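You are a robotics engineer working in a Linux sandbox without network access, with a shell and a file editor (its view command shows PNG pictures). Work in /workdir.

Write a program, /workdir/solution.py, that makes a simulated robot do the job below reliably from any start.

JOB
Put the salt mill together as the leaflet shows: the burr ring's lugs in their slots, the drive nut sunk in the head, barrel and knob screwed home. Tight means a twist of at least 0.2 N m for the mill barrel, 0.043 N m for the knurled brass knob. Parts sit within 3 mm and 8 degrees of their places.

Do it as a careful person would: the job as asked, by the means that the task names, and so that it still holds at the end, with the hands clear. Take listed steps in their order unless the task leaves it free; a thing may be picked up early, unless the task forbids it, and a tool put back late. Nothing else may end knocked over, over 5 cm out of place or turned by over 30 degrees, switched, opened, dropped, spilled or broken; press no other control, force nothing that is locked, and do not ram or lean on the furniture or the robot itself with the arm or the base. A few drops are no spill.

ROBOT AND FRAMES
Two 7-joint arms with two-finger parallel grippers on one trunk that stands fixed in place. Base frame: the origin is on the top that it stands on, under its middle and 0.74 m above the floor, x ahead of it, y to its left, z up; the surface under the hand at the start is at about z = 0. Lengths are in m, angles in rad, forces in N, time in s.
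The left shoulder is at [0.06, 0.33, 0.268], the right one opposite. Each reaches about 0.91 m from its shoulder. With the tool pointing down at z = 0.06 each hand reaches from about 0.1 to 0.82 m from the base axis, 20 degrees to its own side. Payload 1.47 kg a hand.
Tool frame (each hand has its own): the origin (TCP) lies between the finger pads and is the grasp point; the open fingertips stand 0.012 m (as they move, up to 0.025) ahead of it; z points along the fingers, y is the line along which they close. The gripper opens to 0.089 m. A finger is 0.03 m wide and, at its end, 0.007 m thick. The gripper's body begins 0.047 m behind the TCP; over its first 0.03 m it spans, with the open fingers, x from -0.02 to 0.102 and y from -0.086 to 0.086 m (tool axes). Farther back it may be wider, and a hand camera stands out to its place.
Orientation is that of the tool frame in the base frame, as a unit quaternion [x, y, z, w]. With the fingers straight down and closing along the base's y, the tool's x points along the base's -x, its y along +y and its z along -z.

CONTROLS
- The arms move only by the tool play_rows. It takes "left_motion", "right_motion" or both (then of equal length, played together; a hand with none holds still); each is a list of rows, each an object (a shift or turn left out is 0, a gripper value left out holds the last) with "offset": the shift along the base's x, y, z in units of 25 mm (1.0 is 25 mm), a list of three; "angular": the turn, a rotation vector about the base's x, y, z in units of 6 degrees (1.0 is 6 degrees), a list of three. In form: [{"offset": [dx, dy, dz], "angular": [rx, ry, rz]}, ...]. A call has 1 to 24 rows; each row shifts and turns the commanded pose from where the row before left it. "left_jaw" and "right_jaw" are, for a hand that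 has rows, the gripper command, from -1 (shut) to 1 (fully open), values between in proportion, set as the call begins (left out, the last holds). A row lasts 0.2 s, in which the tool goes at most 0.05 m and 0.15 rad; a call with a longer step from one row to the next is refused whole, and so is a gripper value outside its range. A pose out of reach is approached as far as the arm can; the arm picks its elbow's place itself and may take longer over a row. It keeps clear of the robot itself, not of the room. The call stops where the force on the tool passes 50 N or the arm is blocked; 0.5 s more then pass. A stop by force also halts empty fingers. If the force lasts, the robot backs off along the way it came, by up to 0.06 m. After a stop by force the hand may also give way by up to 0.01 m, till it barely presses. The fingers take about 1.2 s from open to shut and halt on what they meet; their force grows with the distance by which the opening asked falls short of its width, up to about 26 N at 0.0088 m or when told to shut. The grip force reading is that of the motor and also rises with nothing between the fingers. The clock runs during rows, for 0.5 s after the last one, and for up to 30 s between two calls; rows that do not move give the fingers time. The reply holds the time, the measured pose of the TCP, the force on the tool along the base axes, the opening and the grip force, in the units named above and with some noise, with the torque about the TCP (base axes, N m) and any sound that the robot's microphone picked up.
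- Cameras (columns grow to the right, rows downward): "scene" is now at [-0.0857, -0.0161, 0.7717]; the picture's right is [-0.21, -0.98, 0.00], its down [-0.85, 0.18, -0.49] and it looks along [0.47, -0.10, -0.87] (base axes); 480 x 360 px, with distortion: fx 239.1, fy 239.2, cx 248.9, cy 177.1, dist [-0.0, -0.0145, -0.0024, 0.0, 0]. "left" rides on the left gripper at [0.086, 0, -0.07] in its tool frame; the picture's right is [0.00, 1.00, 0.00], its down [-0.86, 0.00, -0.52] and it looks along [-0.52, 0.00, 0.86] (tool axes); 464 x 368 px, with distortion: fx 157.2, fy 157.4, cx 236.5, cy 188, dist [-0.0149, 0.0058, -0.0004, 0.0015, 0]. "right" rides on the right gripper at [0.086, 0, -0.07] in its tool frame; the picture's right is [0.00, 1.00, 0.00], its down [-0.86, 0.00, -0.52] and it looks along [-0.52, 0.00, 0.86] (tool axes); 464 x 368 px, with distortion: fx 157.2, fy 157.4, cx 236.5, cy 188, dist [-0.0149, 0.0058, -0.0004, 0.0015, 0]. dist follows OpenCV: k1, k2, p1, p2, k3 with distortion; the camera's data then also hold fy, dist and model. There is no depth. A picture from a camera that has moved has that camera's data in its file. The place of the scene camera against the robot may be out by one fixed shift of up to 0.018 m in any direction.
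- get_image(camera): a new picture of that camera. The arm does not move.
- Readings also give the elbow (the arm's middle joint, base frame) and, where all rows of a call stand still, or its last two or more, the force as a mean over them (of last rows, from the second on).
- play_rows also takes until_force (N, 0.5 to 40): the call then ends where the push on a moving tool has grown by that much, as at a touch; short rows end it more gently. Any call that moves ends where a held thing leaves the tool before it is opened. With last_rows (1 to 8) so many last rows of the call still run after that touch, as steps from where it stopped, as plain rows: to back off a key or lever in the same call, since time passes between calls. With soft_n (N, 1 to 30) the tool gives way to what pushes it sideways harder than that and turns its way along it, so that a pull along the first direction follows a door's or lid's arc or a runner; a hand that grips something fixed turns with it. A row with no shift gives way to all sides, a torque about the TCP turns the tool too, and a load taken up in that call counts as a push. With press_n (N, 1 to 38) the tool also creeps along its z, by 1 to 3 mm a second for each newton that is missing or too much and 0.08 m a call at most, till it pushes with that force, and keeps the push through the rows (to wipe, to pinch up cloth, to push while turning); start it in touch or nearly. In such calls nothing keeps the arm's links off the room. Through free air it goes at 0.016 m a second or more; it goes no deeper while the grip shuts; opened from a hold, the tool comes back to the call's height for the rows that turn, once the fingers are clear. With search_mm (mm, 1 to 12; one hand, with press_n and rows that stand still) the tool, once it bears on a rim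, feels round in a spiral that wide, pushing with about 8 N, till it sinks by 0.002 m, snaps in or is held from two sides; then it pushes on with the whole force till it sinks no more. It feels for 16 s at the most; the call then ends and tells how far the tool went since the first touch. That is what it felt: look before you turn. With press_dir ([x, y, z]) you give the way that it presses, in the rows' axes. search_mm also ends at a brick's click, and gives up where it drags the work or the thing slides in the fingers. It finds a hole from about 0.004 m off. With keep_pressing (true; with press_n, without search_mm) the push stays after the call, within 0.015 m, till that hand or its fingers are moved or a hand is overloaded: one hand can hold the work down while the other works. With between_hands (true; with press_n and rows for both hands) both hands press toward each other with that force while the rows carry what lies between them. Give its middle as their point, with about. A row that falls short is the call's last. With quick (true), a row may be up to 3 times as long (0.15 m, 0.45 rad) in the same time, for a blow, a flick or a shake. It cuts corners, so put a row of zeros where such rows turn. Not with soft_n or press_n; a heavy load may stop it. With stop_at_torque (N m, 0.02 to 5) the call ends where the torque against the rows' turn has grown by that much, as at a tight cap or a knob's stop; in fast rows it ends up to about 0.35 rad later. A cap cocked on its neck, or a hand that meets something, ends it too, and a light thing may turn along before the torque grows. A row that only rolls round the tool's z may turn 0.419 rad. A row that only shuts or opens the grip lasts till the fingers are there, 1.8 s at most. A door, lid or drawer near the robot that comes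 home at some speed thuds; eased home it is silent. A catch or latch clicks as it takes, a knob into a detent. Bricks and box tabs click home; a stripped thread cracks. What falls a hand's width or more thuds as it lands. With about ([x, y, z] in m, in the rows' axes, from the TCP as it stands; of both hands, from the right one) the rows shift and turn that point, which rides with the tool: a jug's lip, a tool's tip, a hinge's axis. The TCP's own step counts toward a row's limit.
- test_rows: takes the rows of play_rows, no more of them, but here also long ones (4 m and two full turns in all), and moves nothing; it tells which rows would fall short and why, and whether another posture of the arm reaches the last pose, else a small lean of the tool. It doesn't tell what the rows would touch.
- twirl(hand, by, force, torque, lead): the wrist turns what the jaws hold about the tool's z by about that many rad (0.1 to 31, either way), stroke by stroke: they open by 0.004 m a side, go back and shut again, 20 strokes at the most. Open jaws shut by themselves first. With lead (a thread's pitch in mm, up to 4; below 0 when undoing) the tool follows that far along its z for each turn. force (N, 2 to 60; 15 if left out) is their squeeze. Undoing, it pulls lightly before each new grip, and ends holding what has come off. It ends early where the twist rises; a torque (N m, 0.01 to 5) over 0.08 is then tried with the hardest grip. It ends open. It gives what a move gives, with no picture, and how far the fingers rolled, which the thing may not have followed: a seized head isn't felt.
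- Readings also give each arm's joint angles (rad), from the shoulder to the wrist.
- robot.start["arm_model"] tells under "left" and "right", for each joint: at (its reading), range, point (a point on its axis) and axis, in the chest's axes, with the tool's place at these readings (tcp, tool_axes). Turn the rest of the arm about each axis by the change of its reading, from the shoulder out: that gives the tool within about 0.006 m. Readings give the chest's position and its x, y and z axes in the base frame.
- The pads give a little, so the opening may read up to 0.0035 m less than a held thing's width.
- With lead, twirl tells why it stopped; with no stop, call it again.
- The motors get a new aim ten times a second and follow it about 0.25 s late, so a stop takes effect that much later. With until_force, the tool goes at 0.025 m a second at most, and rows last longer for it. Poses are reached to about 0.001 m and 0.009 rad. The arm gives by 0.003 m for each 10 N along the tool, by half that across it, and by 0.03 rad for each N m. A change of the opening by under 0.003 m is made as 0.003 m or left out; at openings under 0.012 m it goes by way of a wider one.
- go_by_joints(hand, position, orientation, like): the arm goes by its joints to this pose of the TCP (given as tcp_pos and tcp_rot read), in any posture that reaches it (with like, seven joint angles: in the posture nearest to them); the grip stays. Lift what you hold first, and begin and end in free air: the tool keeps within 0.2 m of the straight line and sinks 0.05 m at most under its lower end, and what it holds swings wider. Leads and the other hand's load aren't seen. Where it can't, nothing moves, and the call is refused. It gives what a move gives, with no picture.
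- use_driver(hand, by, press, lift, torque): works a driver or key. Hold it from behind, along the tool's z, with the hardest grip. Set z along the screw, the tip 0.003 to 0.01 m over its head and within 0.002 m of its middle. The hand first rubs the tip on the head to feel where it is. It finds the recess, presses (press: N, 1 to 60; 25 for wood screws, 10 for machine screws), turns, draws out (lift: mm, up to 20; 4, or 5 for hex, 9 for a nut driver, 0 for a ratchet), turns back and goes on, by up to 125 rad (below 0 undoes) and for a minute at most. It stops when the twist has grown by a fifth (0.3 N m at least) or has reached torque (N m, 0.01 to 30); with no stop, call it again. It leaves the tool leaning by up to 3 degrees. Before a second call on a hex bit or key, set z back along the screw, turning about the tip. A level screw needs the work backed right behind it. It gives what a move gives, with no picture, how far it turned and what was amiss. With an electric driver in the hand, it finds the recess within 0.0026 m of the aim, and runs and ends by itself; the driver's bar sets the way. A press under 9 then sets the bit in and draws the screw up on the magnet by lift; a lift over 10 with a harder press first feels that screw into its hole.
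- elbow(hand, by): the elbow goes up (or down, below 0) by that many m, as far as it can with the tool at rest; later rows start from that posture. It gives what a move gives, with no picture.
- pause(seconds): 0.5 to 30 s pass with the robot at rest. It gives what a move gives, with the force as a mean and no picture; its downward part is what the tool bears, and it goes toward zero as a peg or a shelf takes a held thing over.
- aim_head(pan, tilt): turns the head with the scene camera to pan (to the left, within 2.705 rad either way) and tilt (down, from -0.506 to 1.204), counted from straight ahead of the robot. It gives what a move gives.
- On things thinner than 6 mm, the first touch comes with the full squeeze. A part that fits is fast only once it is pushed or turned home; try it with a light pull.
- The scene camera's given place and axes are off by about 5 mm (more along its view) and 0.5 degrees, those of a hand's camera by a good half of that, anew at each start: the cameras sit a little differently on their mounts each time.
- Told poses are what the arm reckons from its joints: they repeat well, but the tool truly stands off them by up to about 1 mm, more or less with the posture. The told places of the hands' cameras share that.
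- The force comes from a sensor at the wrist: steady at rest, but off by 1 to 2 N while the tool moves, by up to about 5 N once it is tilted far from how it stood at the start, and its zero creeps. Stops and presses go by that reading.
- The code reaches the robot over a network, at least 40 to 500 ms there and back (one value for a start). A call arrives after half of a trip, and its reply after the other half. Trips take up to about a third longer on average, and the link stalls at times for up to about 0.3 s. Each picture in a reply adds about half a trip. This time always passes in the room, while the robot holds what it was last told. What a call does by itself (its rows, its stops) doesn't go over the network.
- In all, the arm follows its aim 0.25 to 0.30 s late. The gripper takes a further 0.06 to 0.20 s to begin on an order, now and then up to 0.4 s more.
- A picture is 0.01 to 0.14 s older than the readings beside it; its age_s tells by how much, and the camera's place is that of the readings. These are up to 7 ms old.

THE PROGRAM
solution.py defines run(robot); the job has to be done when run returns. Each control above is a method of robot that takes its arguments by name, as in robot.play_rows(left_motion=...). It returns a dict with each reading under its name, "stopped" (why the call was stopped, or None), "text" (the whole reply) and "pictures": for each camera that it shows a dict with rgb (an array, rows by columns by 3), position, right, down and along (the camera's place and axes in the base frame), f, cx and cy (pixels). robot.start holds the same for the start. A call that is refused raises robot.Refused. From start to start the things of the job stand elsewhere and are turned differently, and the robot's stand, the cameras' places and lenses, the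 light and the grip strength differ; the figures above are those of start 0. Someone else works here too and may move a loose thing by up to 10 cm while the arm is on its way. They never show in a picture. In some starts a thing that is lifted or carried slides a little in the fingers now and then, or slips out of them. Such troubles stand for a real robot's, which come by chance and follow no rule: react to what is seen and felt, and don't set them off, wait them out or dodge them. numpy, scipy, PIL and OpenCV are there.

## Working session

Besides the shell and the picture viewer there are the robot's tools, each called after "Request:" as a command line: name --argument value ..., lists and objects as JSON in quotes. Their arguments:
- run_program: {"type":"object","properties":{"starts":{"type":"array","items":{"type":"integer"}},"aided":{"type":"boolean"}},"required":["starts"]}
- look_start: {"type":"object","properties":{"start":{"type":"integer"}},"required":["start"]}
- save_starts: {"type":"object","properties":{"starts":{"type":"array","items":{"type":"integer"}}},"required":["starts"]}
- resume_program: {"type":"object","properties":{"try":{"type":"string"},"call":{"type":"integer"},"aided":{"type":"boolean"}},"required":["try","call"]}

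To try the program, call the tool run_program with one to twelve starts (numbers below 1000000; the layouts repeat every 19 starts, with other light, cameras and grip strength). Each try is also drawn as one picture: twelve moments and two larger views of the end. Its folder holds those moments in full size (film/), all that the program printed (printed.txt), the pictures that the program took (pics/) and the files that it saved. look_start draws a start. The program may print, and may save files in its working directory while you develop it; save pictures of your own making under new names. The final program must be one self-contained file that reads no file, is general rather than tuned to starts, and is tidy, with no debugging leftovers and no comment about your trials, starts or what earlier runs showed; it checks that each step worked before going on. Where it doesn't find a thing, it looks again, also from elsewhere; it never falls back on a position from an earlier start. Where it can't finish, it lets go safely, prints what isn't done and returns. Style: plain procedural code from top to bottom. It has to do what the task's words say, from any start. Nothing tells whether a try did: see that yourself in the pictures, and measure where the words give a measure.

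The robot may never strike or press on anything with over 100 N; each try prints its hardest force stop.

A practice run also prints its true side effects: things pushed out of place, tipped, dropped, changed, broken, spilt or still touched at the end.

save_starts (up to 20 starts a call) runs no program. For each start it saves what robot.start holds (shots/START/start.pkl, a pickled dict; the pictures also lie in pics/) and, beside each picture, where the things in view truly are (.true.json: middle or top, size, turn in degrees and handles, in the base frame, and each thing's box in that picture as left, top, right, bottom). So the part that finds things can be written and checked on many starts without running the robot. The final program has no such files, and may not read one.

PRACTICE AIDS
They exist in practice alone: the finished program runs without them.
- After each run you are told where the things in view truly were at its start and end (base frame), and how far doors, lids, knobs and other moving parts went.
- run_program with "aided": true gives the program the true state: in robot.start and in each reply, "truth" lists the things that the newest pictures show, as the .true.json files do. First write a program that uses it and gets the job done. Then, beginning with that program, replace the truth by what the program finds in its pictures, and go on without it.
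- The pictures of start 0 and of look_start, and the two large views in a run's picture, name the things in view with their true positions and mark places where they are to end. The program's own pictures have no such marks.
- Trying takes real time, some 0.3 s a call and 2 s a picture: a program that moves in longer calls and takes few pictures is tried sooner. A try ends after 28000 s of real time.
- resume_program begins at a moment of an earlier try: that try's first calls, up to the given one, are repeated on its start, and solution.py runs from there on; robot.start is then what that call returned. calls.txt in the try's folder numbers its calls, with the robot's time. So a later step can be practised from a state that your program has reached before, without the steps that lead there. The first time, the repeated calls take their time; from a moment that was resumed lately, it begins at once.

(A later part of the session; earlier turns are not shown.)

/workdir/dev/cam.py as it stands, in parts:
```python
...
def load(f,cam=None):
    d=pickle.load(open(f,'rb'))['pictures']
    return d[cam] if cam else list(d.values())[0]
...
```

View /workdir/pics/v.png

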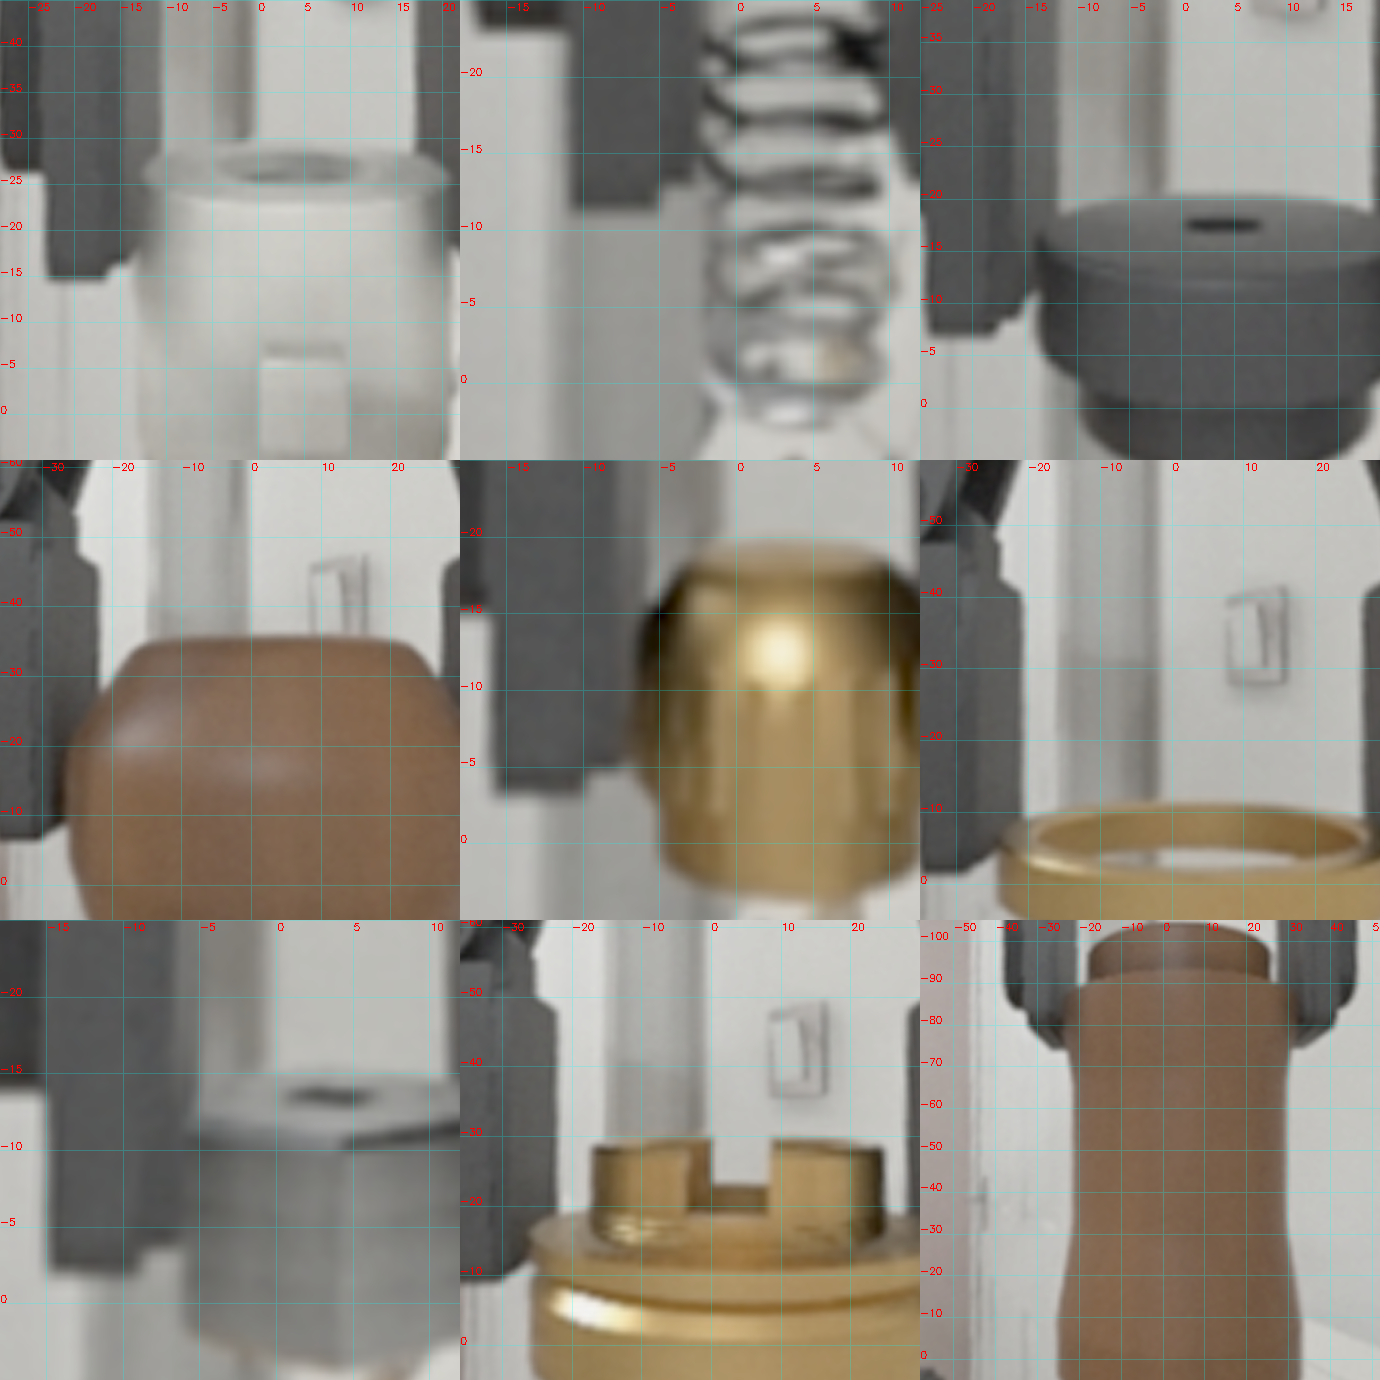

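View /workdir/pics/v2.png

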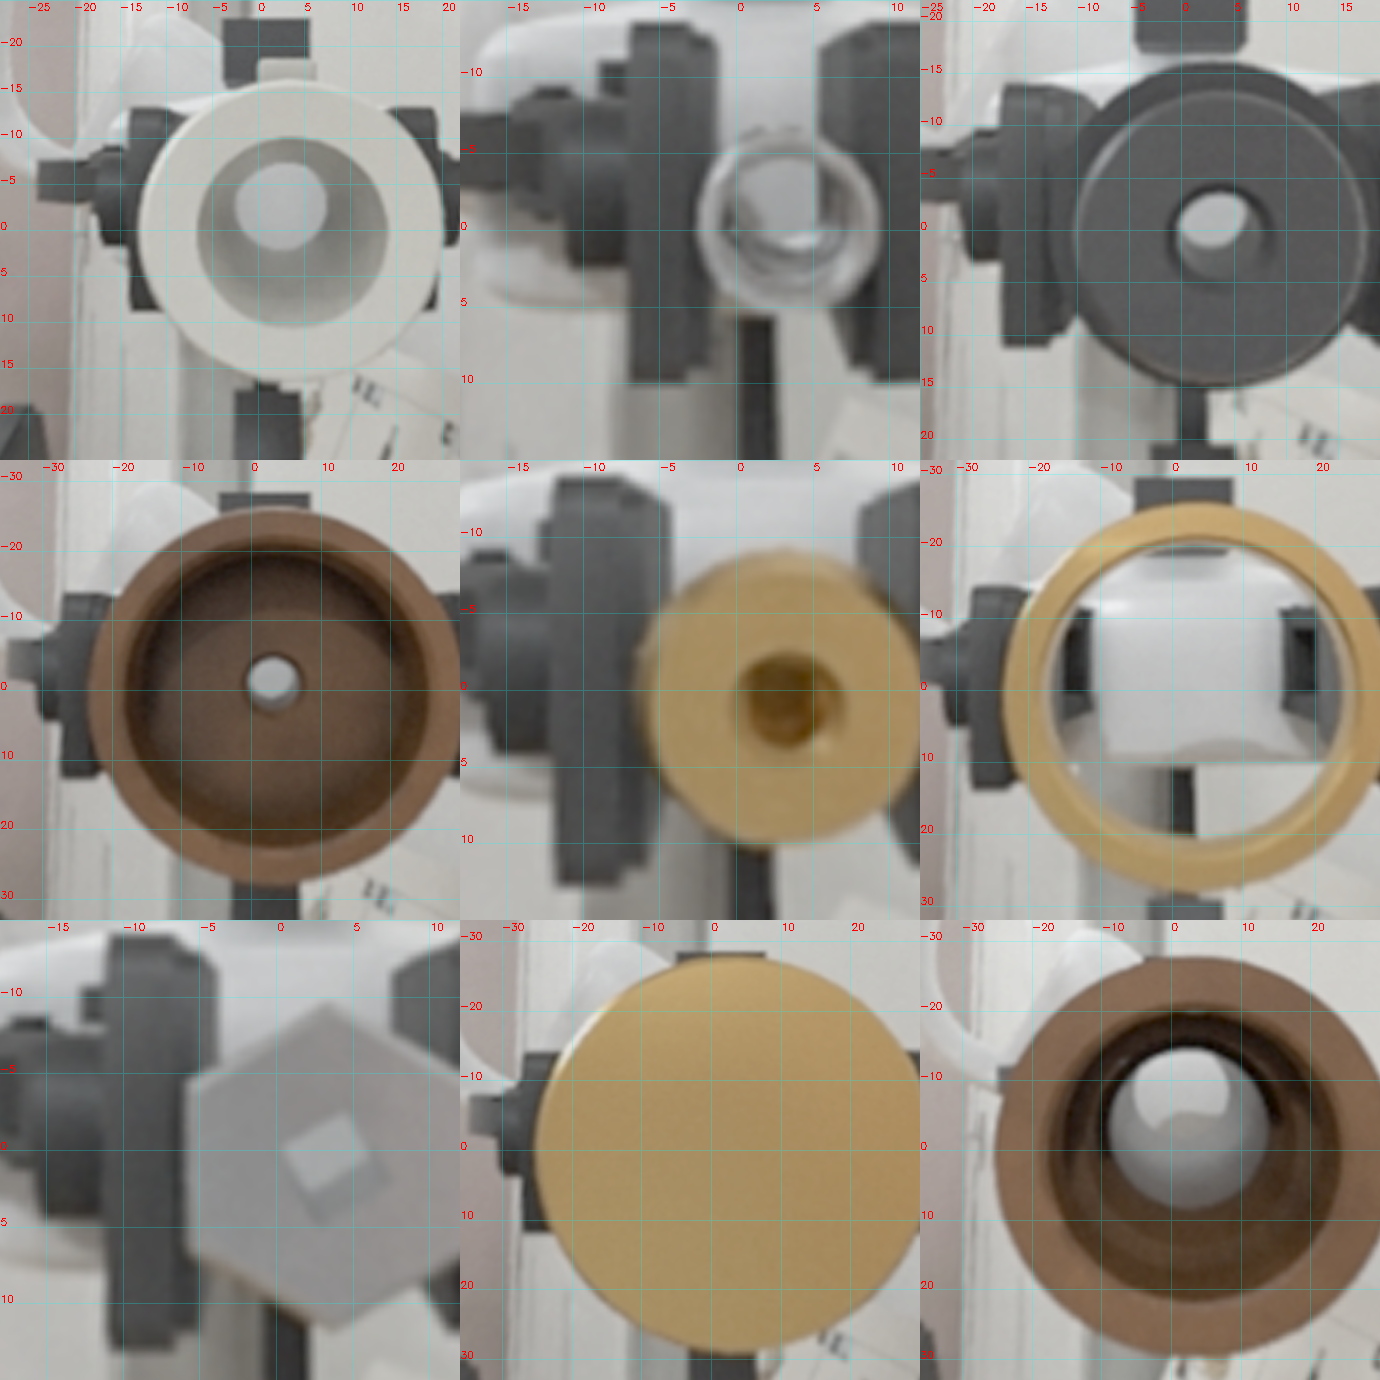

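```bash
cd /workdir && grep -n "'left'" runs/009_start0/solution.py runs/008_start16/solution.py | cut -c1-220; sed -n '/^def run/,$p' runs/009_start0/solution.py | head -50; cut -c1-330 runs/009_start0/log.txt | head -30
```

```text
runs/009_start0/solution.py:60:    S['robot']=robot; note(robot.start); resync('left'); resync('right')
runs/009_start0/solution.py:75:    goj([0.25,0.55,0.35],tool(0),'left')
runs/008_start16/solution.py:58:    goj('left',[0.3,0.5,0.35],DOWN,[-0.6,-0.5,0,2.2,0,1.4,-2.5]); print('goj',time.time()-T0,S['r']['time'])
def run(robot):
    begin(robot); T=S['T']
    goj([0.25,0.55,0.35],tool(0),'left')
    B=np.array([0.2,0.07,0])
    off=pick('foot',tool(-23),0.004,0.057)
    R=tool(-30)
    go(B-R@off+UP*0.15,R); go(B-R@off+UP*0.01,R); go(B-R@off-UP*0.004,R,step=0.002,until_force=3); show('foot down')
    grip(0.08); go(cur()+UP*0.05); snap('foot'); tr('foot'); go(cur()+UP*0.12)
    B[:2]=T['foot']['centre'][:2]
    # spindle
    a=T['spindle']['yaw']; u=-np.array([np.cos(np.radians(a)),np.sin(np.radians(a)),0]); c=np.array(T['spindle']['centre'])
    R=tool(a+180,-35); log(R,u)
    if R[:,2]@u>0: R=tool(a+180,35)
    g=np.array([0,0,0.016]); p=c+u*0.02-R@g
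    goj(p+UP*0.15,R); go(p+UP*0.04,R,jaw=0.025); snap('above_spindle'); go(p,R,step=0.02); grip(0); show('spindle shut')
    pm,Rm=pose('right'); off=Rm.T@(c-u*0.0815-pm); off[1]=0
    go(p+UP*0.03,R,step=0.01); go(p+UP*0.2,R); snap('held_spindle'); tr('spindle')
    R=tool(a+180,55)
    go(cur(),R); go(B-R@off+UP*0.09,R); go(B-R@off+UP*0.04,R,still=2); show('spindle above'); snap('spindle_over'); tr('spindle')
    go(B-R@off+UP*0.02,R,step=0.01)
    go(B-R@off-UP*0.003,R,step=0.002,until_force=2); show('spindle down'); log('bottom',pose('right')[0]+pose('right')[1]@off); snap('spindle_in'); tr('spindle','foot')
    grip(0.03); go(cur()-R[:,2]*0.05); snap('spindle_free'); tr('spindle','foot'); go(cur()+UP*0.1)
    # spring
    off=pick('spring',tool(-20,33),0.0125,0.0124,close=0.007,high=0.25)
    R=tool(-30,33); q=B-R@off
    go(q+UP*0.22,R); go(q+UP*0.18,R,still=2); snap('spring_over'); tr('spring','spindle')
    go(q+UP*0.135,R,step=0.003,until_force=2); show('spring on'); snap('spring_on'); tr('spring','spindle')
    go(q+UP*0.02,R,step=0.005,until_force=2); show('spring down'); log('bottom',pose('right')[0]+pose('right')[1]@off); snap('spring_down'); tr('spring','spindle')
    grip(0.03); go(cur()-R[:,2]*0.04); snap('spring_free'); tr('spring','spindle'); go(cur()+UP*0.16)
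    # ring
    off=pick('ring',tool(T['ring']['yaw']-180,33),0.019,0.0324,high=0.25)
    R=tool(T['foot']['yaw'],33); q=B-R@off
    go(q+UP*0.22,R); go(q+UP*0.18,R,still=2); snap('ring_over'); tr('ring','spindle')
    go(q+UP*0.06,R,step=0.005,until_force=2); show('ring on'); snap('ring_on'); tr('ring','spindle')
    go(q+UP*0.0,R,step=0.003,until_force=2); show('ring down'); log('bottom',pose('right')[0]+pose('right')[1]@off); snap('ring_down'); tr('ring','spindle','foot')
    grip(0.05); show('open'); go(cur()-R[:,2]*0.04); snap('ring_free'); tr('ring','spring','spindle','foot'); go(cur()+UP*0.16)
7 shut foot t 16.1 [579.8 165.6  25.6] yaw -23.0 F [0.0, -0.1, 0.4] M [0.02, 0.0, 0.0] w 0.0559 g 26.4 q7 -1.957  
8 lifted t 17.3 [578.6 164.6 122.2] yaw -23.0 F [-0.3, 0.0, -2.7] M [-0.01, -0.03, 0.0] w 0.0559 g 25.7 q7 -1.965  ['right hand out of reach, approached as far as the arm can: row 3 (row 3: the arm is stretched; short by 0.033 m and 0.0 rad)']
10 STOP t 21.6 [200.8  73.5  26.2] yaw -30.1 F [0.1, 0.0, -1.6] M [0.04, -0.05, 0.0] w 0.0559 g 16.5 q7 -1.332 stopped in row 3 (right hand): the force on the tool passed its limit at 80 N (the readings are from after the stop); the commanded pose is now the measured one ['stops so far: 1, the hardest at 80 N', 'stopped in row 3
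11 STOP t 22.6 [200.6  73.7  25.8] yaw -30.1 F [-0.4, -1.3, -1.0] M [0.02, -0.04, -0.03] w 0.0559 g 25.4 q7 -1.328 stopped in row 2 (right hand): the force on the tool changed by as much as was asked; the commanded pose now lies on the row's line, as far along as the tool got ['stops so far: 1, the hardest at 80 N', "stopped in 
11 foot down t 22.6 [200.6  73.7  25.8] yaw -30.1 F [-0.4, -1.3, -1.0] M [0.02, -0.04, -0.03] w 0.0559 g 25.4 q7 -1.328 stopped in row 2 (right hand): the force on the tool changed by as much as was asked; the commanded pose now lies on the row's line, as far along as the tool got ['stops so far: 1, the hardest at 80 N', "stoppe
   T foot [0.201, 0.074, 0.015] -30.0 0 [0.0, 0.03] 
[[-0.23949688 -0.95630476 -0.16769752]
 [-0.783359    0.2923717  -0.54851387]
 [ 0.57357644  0.         -0.81915204]] [ 0.2923717   0.95630476 -0.        ]
20 spindle shut t 36.8 [ 404.7 -179.2   40.1] yaw 73.2 F [1.1, -0.6, -0.2] M [0.06, 0.14, -0.12] w 0.0053 g 24.6 q7 2.733  ['stops so far: 1, the hardest at 80 N']
   T spindle [0.396, -0.207, 0.227] -112.0 90 [0.217, 0.237] 
26 spindle above t 46.5 [197.3  61.6 151.1] yaw 73.4 F [-1.5, 1.3, -1.0] M [-0.02, -0.16, -0.22] w 0.0053 g 24.5 q7 2.564  ['stops so far: 1, the hardest at 80 N']
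   T spindle [0.201, 0.074, 0.122] -107.0 0 [0.041, 0.204] 
29 STOP t 50.7 [196.9  61.3 114.8] yaw 73.1 F [-1.7, 1.3, 0.0] M [-0.02, -0.15, -0.21] w 0.0053 g 24.2 q7 1.861 stopped in row 11 (right hand): the force on the tool changed by as much as was asked; the commanded pose now lies on the row's line, as far along as the tool got ['stops so far: 1, the hardest at 80 N', "stopped in ro
29 spindle down t 50.7 [196.9  61.3 114.8] yaw 73.1 F [-1.7, 1.3, 0.0] M [-0.02, -0.15, -0.21] w 0.0053 g 24.2 q7 1.861 stopped in row 11 (right hand): the force on the tool changed by as much as was asked; the commanded pose now lies on the row's line, as far along as the tool got ['stops so far: 1, the hardest at 80 N', "stopp
bottom [0.200345   0.07374693 0.00415078]
   T spindle [0.201, 0.074, 0.086] -107.0 0 [0.004, 0.167] 
   T foot [0.201, 0.074, 0.015] -30.0 0 [0.0, 0.03] 
   T spindle [0.201, 0.074, 0.086] -107.0 0 [0.004, 0.167] 
   T foot [0.201, 0.074, 0.015] -30.0 0 [0.0, 0.03] 
39 shut spring t 64.0 [396.8 -32.3  33.8] yaw -19.8 F [0.1, 0.5, -0.6] M [-0.06, -0.05, -0.05] w 0.0115 g 12.3 q7 -0.84  ['stops so far: 1, the hardest at 80 N']
40 lifted t 66.2 [397.1 -32.8 250. ] yaw -20.3 F [0.0, 0.3, -0.6] M [-0.02, -0.03, -0.05] w 0.0115 g 11.6 q7 -1.539  ['stops so far: 1, the hardest at 80 N']
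   T spring [0.202, 0.074, 0.192] -118.0 1 [0.18, 0.204] 
   T spindle [0.201, 0.074, 0.086] -107.0 0 [0.004, 0.167] 
44 spring on t 72.3 [189.6  80.6 189.7] yaw -29.9 F [0.2, 0.2, -0.7] M [-0.03, -0.01, -0.03] w 0.0115 g 12.4 q7 -0.799  ['right hand out of reach, approached as far as the arm can: row 10 (row 10: the arm would meet the other arm; short by 0.003 m and 0.0 rad)', 'stops so far: 1, the hardest at 80 N']
   T spring [0.202, 0.074, 0.168] -118.0 1 [0.156, 0.18] 
   T spindle [0.201, 0.074, 0.086] -107.0 0 [0.004, 0.167] 
46 spring down t 73.4 [189.6  80.6 189.7] yaw -29.9 F [0.2, 0.2, -0.8] M [-0.03, -0.01, -0.04] w 0.0115 g 11.9 q7 -0.799  ['right hand out of reach, approached as far as the arm can: row 1 (row 1: the arm would meet the other arm; short by 0.005 m and 0.0 rad)', 'stops so far: 1, the hardest at 80 N']
bottom [0.20247334 0.07321337 0.15585129]
   T spring [0.202, 0.074, 0.168] -118.0 1 [0.156, 0.18] 
```

```bash
mkdir -p /workdir/src && cd /workdir && cat > src/a_head.py <<'E'
"""Assembles the salt mill in the leaflet's order.

The right hand finds the parts with its camera, sets the foot on a free spot and builds on it.
The left hand fetches what the right one cannot reach and holds the head while the knob is tightened.
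Lengths are in m and angles in degrees unless said otherwise; joint angles are in rad.
"""
import cv2
import numpy as np
from scipy import ndimage, optimize
from scipy.spatial.transform import Rotation

MM = 0.001
UP = np.array([0.0, 0.0, 1.0])
HANDS = ('left', 'right')
S = {}  # all that is known about the robot and the table


# ---------------------------------------------------------------- geometry

def turned(vector):
    """The rotation matrix of a rotation vector in rad."""
    return cv2.Rodrigues(np.asarray(vector, float))[0]


def turn_of(R):
    return Rotation.from_matrix(R).as_rotvec()


def about_z(angle):
    return turned(UP * np.radians(angle))


def tool(yaw, tilt=0.0):
    """Tool axes: fingers down, leaning by tilt toward the camera's side, then turned by yaw."""
    return about_z(yaw) @ np.diag([-1.0, 1.0, -1.0]) @ turned([0, -np.radians(tilt), 0])


def yaw_of(R):
    return np.degrees(np.arctan2(-R[0, 1], R[1, 1]))


def heading(v):
    return np.degrees(np.arctan2(v[1], v[0]))


def wrapped(angle, period=360):
    return (angle + period / 2) % period - period / 2


def at_height(p, z):
    return np.array([p[0], p[1], z])


def norm(v):
    return np.linalg.norm(v, axis=-1)


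def finger_end(width):
    """How far the fingers end ahead of the TCP at this opening."""
    return np.sqrt(0.055 ** 2 - (width / 2 - 0.009) ** 2) - 0.030
E
cat > src/b_robot.py <<'E'


# ---------------------------------------------------------------- the arms

def call(control, **arguments):
    reply = getattr(S['robot'], control)(**arguments)
    if 'right_tcp_pos' in reply:
        S['now'] = reply
    return reply


def pose(hand='right'):
    return np.array(S['now'][hand + '_tcp_pos']), Rotation.from_quat(S['now'][hand + '_tcp_rot']).as_matrix()


def joints(hand='right'):
    return np.array(S['now'][hand + '_joint angles'])


def forward(hand, q):
    """The TCP, the tool axes, and each joint's point and axis for these joint angles."""
    arm = S['arm'][hand]
    R, shift, points, axes = np.eye(3), np.array(S['now']['chest position']), [], []
    for point, axis, change in zip(arm['point'], arm['axis'], q - arm['at']):
        points.append(R @ point + shift)
        axes.append(R @ axis)
        R = R @ turned(axis * change)
        shift = points[-1] - R @ point
    return R @ arm['tcp'] + shift, R @ arm['tool_axes'].T, np.array(points), np.array(axes)


def inverse(hand, p, R, near=None):
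    """Joint angles for a pose, with the elbow upright and some room to the limits; None if there are none."""
    arm = S['arm'][hand]
    side = np.sign(arm['axis'][0][2])
    bearing = heading(p - 0.2 * R[:, 2] - arm['point'][0])
    q = near
    if q is None:
        q = np.radians([side * bearing, 0, 0, 115, 0, 70, side * wrapped(bearing - yaw_of(R) + 180)])
    for _ in range(30):
        tcp, axes, points, pins = forward(hand, q)
        error = np.r_[p - tcp, 0.2 * turn_of(R @ axes.T)]
        if norm(error) < 0.3 * MM:
            return q
        J = np.c_[np.cross(pins, tcp - points), 0.2 * pins].T * [1, 1, 0, 1, 1, 1, 1]
        step = J.T @ np.linalg.solve(J @ J.T + 1e-4 * np.eye(6), error)
        q = np.clip(q + step / max(1, abs(step).max() / 0.4), arm['range'][:, 0] + 0.03, arm['range'][:, 1] - 0.03)
    return None


def swing(p, R, hand='right'):
    q = inverse(hand, p, R)
    call('go_by_joints', hand=hand, position=list(p), orientation=list(Rotation.from_matrix(R).as_quat()), like=list(q))
    S['aim'][hand] = (p, R)
E
cat > dev/survey_run.py <<'E'

import pickle
LOG=open('log.txt','w')
def log(*a): print(*a,file=LOG,flush=True)
SURVEY = [(0.36, -0.30, 0.26, 90), (0.36, -0.53, 0.26, 240), (0.20, -0.54, 0.26, 60), (0.56, -0.56, 0.35, 180),
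          (0.56, -0.33, 0.35, 180), (0.56, -0.10, 0.35, 180), (0.56, 0.15, 0.35, 200), (0.36, 0.17, 0.27, 270),
          (0.36, -0.07, 0.26, 0), (0.19, 0.06, 0.26, 290), (0.17, -0.13, 0.26, 30), (0.23, -0.30, 0.26, 330)]
def run(robot):
    S.update(robot=robot,now=robot.start,aim={},arm={h:{k:np.array(v,float) for k,v in robot.start['arm_model'][h].items()} for h in HANDS})
    try: swing(np.array([0.06,0.60,0.36]),tool(270),'left')
    except robot.Refused as e: log('left',e)
    log(S['now']['time'],joints('left'),S['now']['stopped'])
    for i,(x,y,z,yaw) in enumerate(SURVEY):
        R=tool(yaw,-15); p=np.array([x,y,z])-R@[.086,0,-.07]
        try: swing(p,R)
        except Exception as e: log(i,p,repr(e)); continue
        log(i,S['now']['time'],np.round(p,3),np.round((pose()[0]-p)*1000,1),joints(),S['now']['stopped'])
        r=robot.get_image(camera='right'); pickle.dump({**S['now'],**r},open('sv%02d.pkl'%i,'wb'))
    for tgt in ([.145,-.257,.034],[.163,-.255,.026]):
      for hand in HANDS:
        for yaw in range(0,360,45):
          for tilt in (0,33):
            p0,R0=pose(hand); R=tool(yaw,tilt); p=np.array(tgt); q=inverse(hand,p,R)
            if q is None: continue
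            b=heading(p-S['arm'][hand]['point'][0]); b0=heading(p0-S['arm'][hand]['point'][0])
            dy=(b+wrapped(yaw-b-180))-(b0+wrapped(yaw_of(R0)-b0-180))
            w=turn_of(R@(about_z(dy)@R0).T); mid=np.array([.3,-.1 if hand=='right' else .2,p0[2]])
            r=robot.test_rows(**{hand+'_motion':[{'offset':list((mid-p0)/.025),'angular':[0,0,dy/6]},{'angular':list(np.degrees(w)/6)},{'offset':list((at_height(p,.2)-mid)/.025)},{'offset':[0,0,(p[2]-.2)/.025]}]}) if abs(robot.start['right_tcp_pos'][0]-.4299)<.0005 and robot.start['right_tcp_pos'][1]>-.2 else None
            if r: log(tgt,hand,yaw,tilt,list(r),r['text'])
E
cat src/a_head.py src/b_robot.py dev/survey_run.py > solution.py && python3 - <<'E'
import pickle,os
os.chdir('/tmp'); exec(open('/workdir/solution.py').read())
st=pickle.load(open('/workdir/shots/0/start.pkl','rb'))
S.update(now=st,arm={h:{k:np.array(v,float) for k,v in st['arm_model'][h].items()} for h in HANDS})
np.set_printoptions(precision=2,suppress=True)
print(inverse('left',np.array([0.06,0.60,0.36]),tool(270)))
for x,y,z,yaw in SURVEY:
    R=tool(yaw,-15); p=np.array([x,y,z])-R@[.086,0,-.07]; print(p,inverse('right',p,R))
E
```

```text
[-1.57 -0.7   0.    2.26  0.    1.58 -0.  ]
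[ 0.36 -0.24  0.17] [ 0.46 -0.37  0.    2.58 -0.27  1.07  2.17]
[ 0.33 -0.59  0.17] [-0.9  -0.19  0.    2.41  0.28  1.03 -2.1 ]
[ 0.23 -0.48  0.17] [-0.49 -0.87  0.    2.91 -0.29  1.13  1.73]
[ 0.5  -0.56  0.26] [-0.54 -0.11  0.    2.14  0.17  0.89 -0.63]
[ 0.5  -0.33  0.26] [-0.   -0.32  0.    2.36  0.    0.85 -0.  ]
[ 0.5  -0.1   0.26] [ 0.54 -0.11  0.    2.14 -0.17  0.89  0.63]
[0.5  0.13 0.26] [ 0.84  0.37  0.    1.54 -0.15  1.01  0.56]
[0.36 0.11 0.18] [ 0.92  0.11  0.    2.12  0.24  0.72 -0.82]
[ 0.42 -0.07  0.17] [ 0.55  0.16  0.    1.99  0.15  1.22 -2.65]
[ 0.21 -0.    0.17] [ 1.05 -0.4   0.    2.67  0.3   0.73 -1.08]
[ 0.23 -0.1   0.17] [ 0.88 -0.36  0.    2.54  0.1   1.21 -2.83]
[ 0.29 -0.33  0.17] [-0.11 -0.6   0.    2.72  0.11  1.27 -2.78]
```

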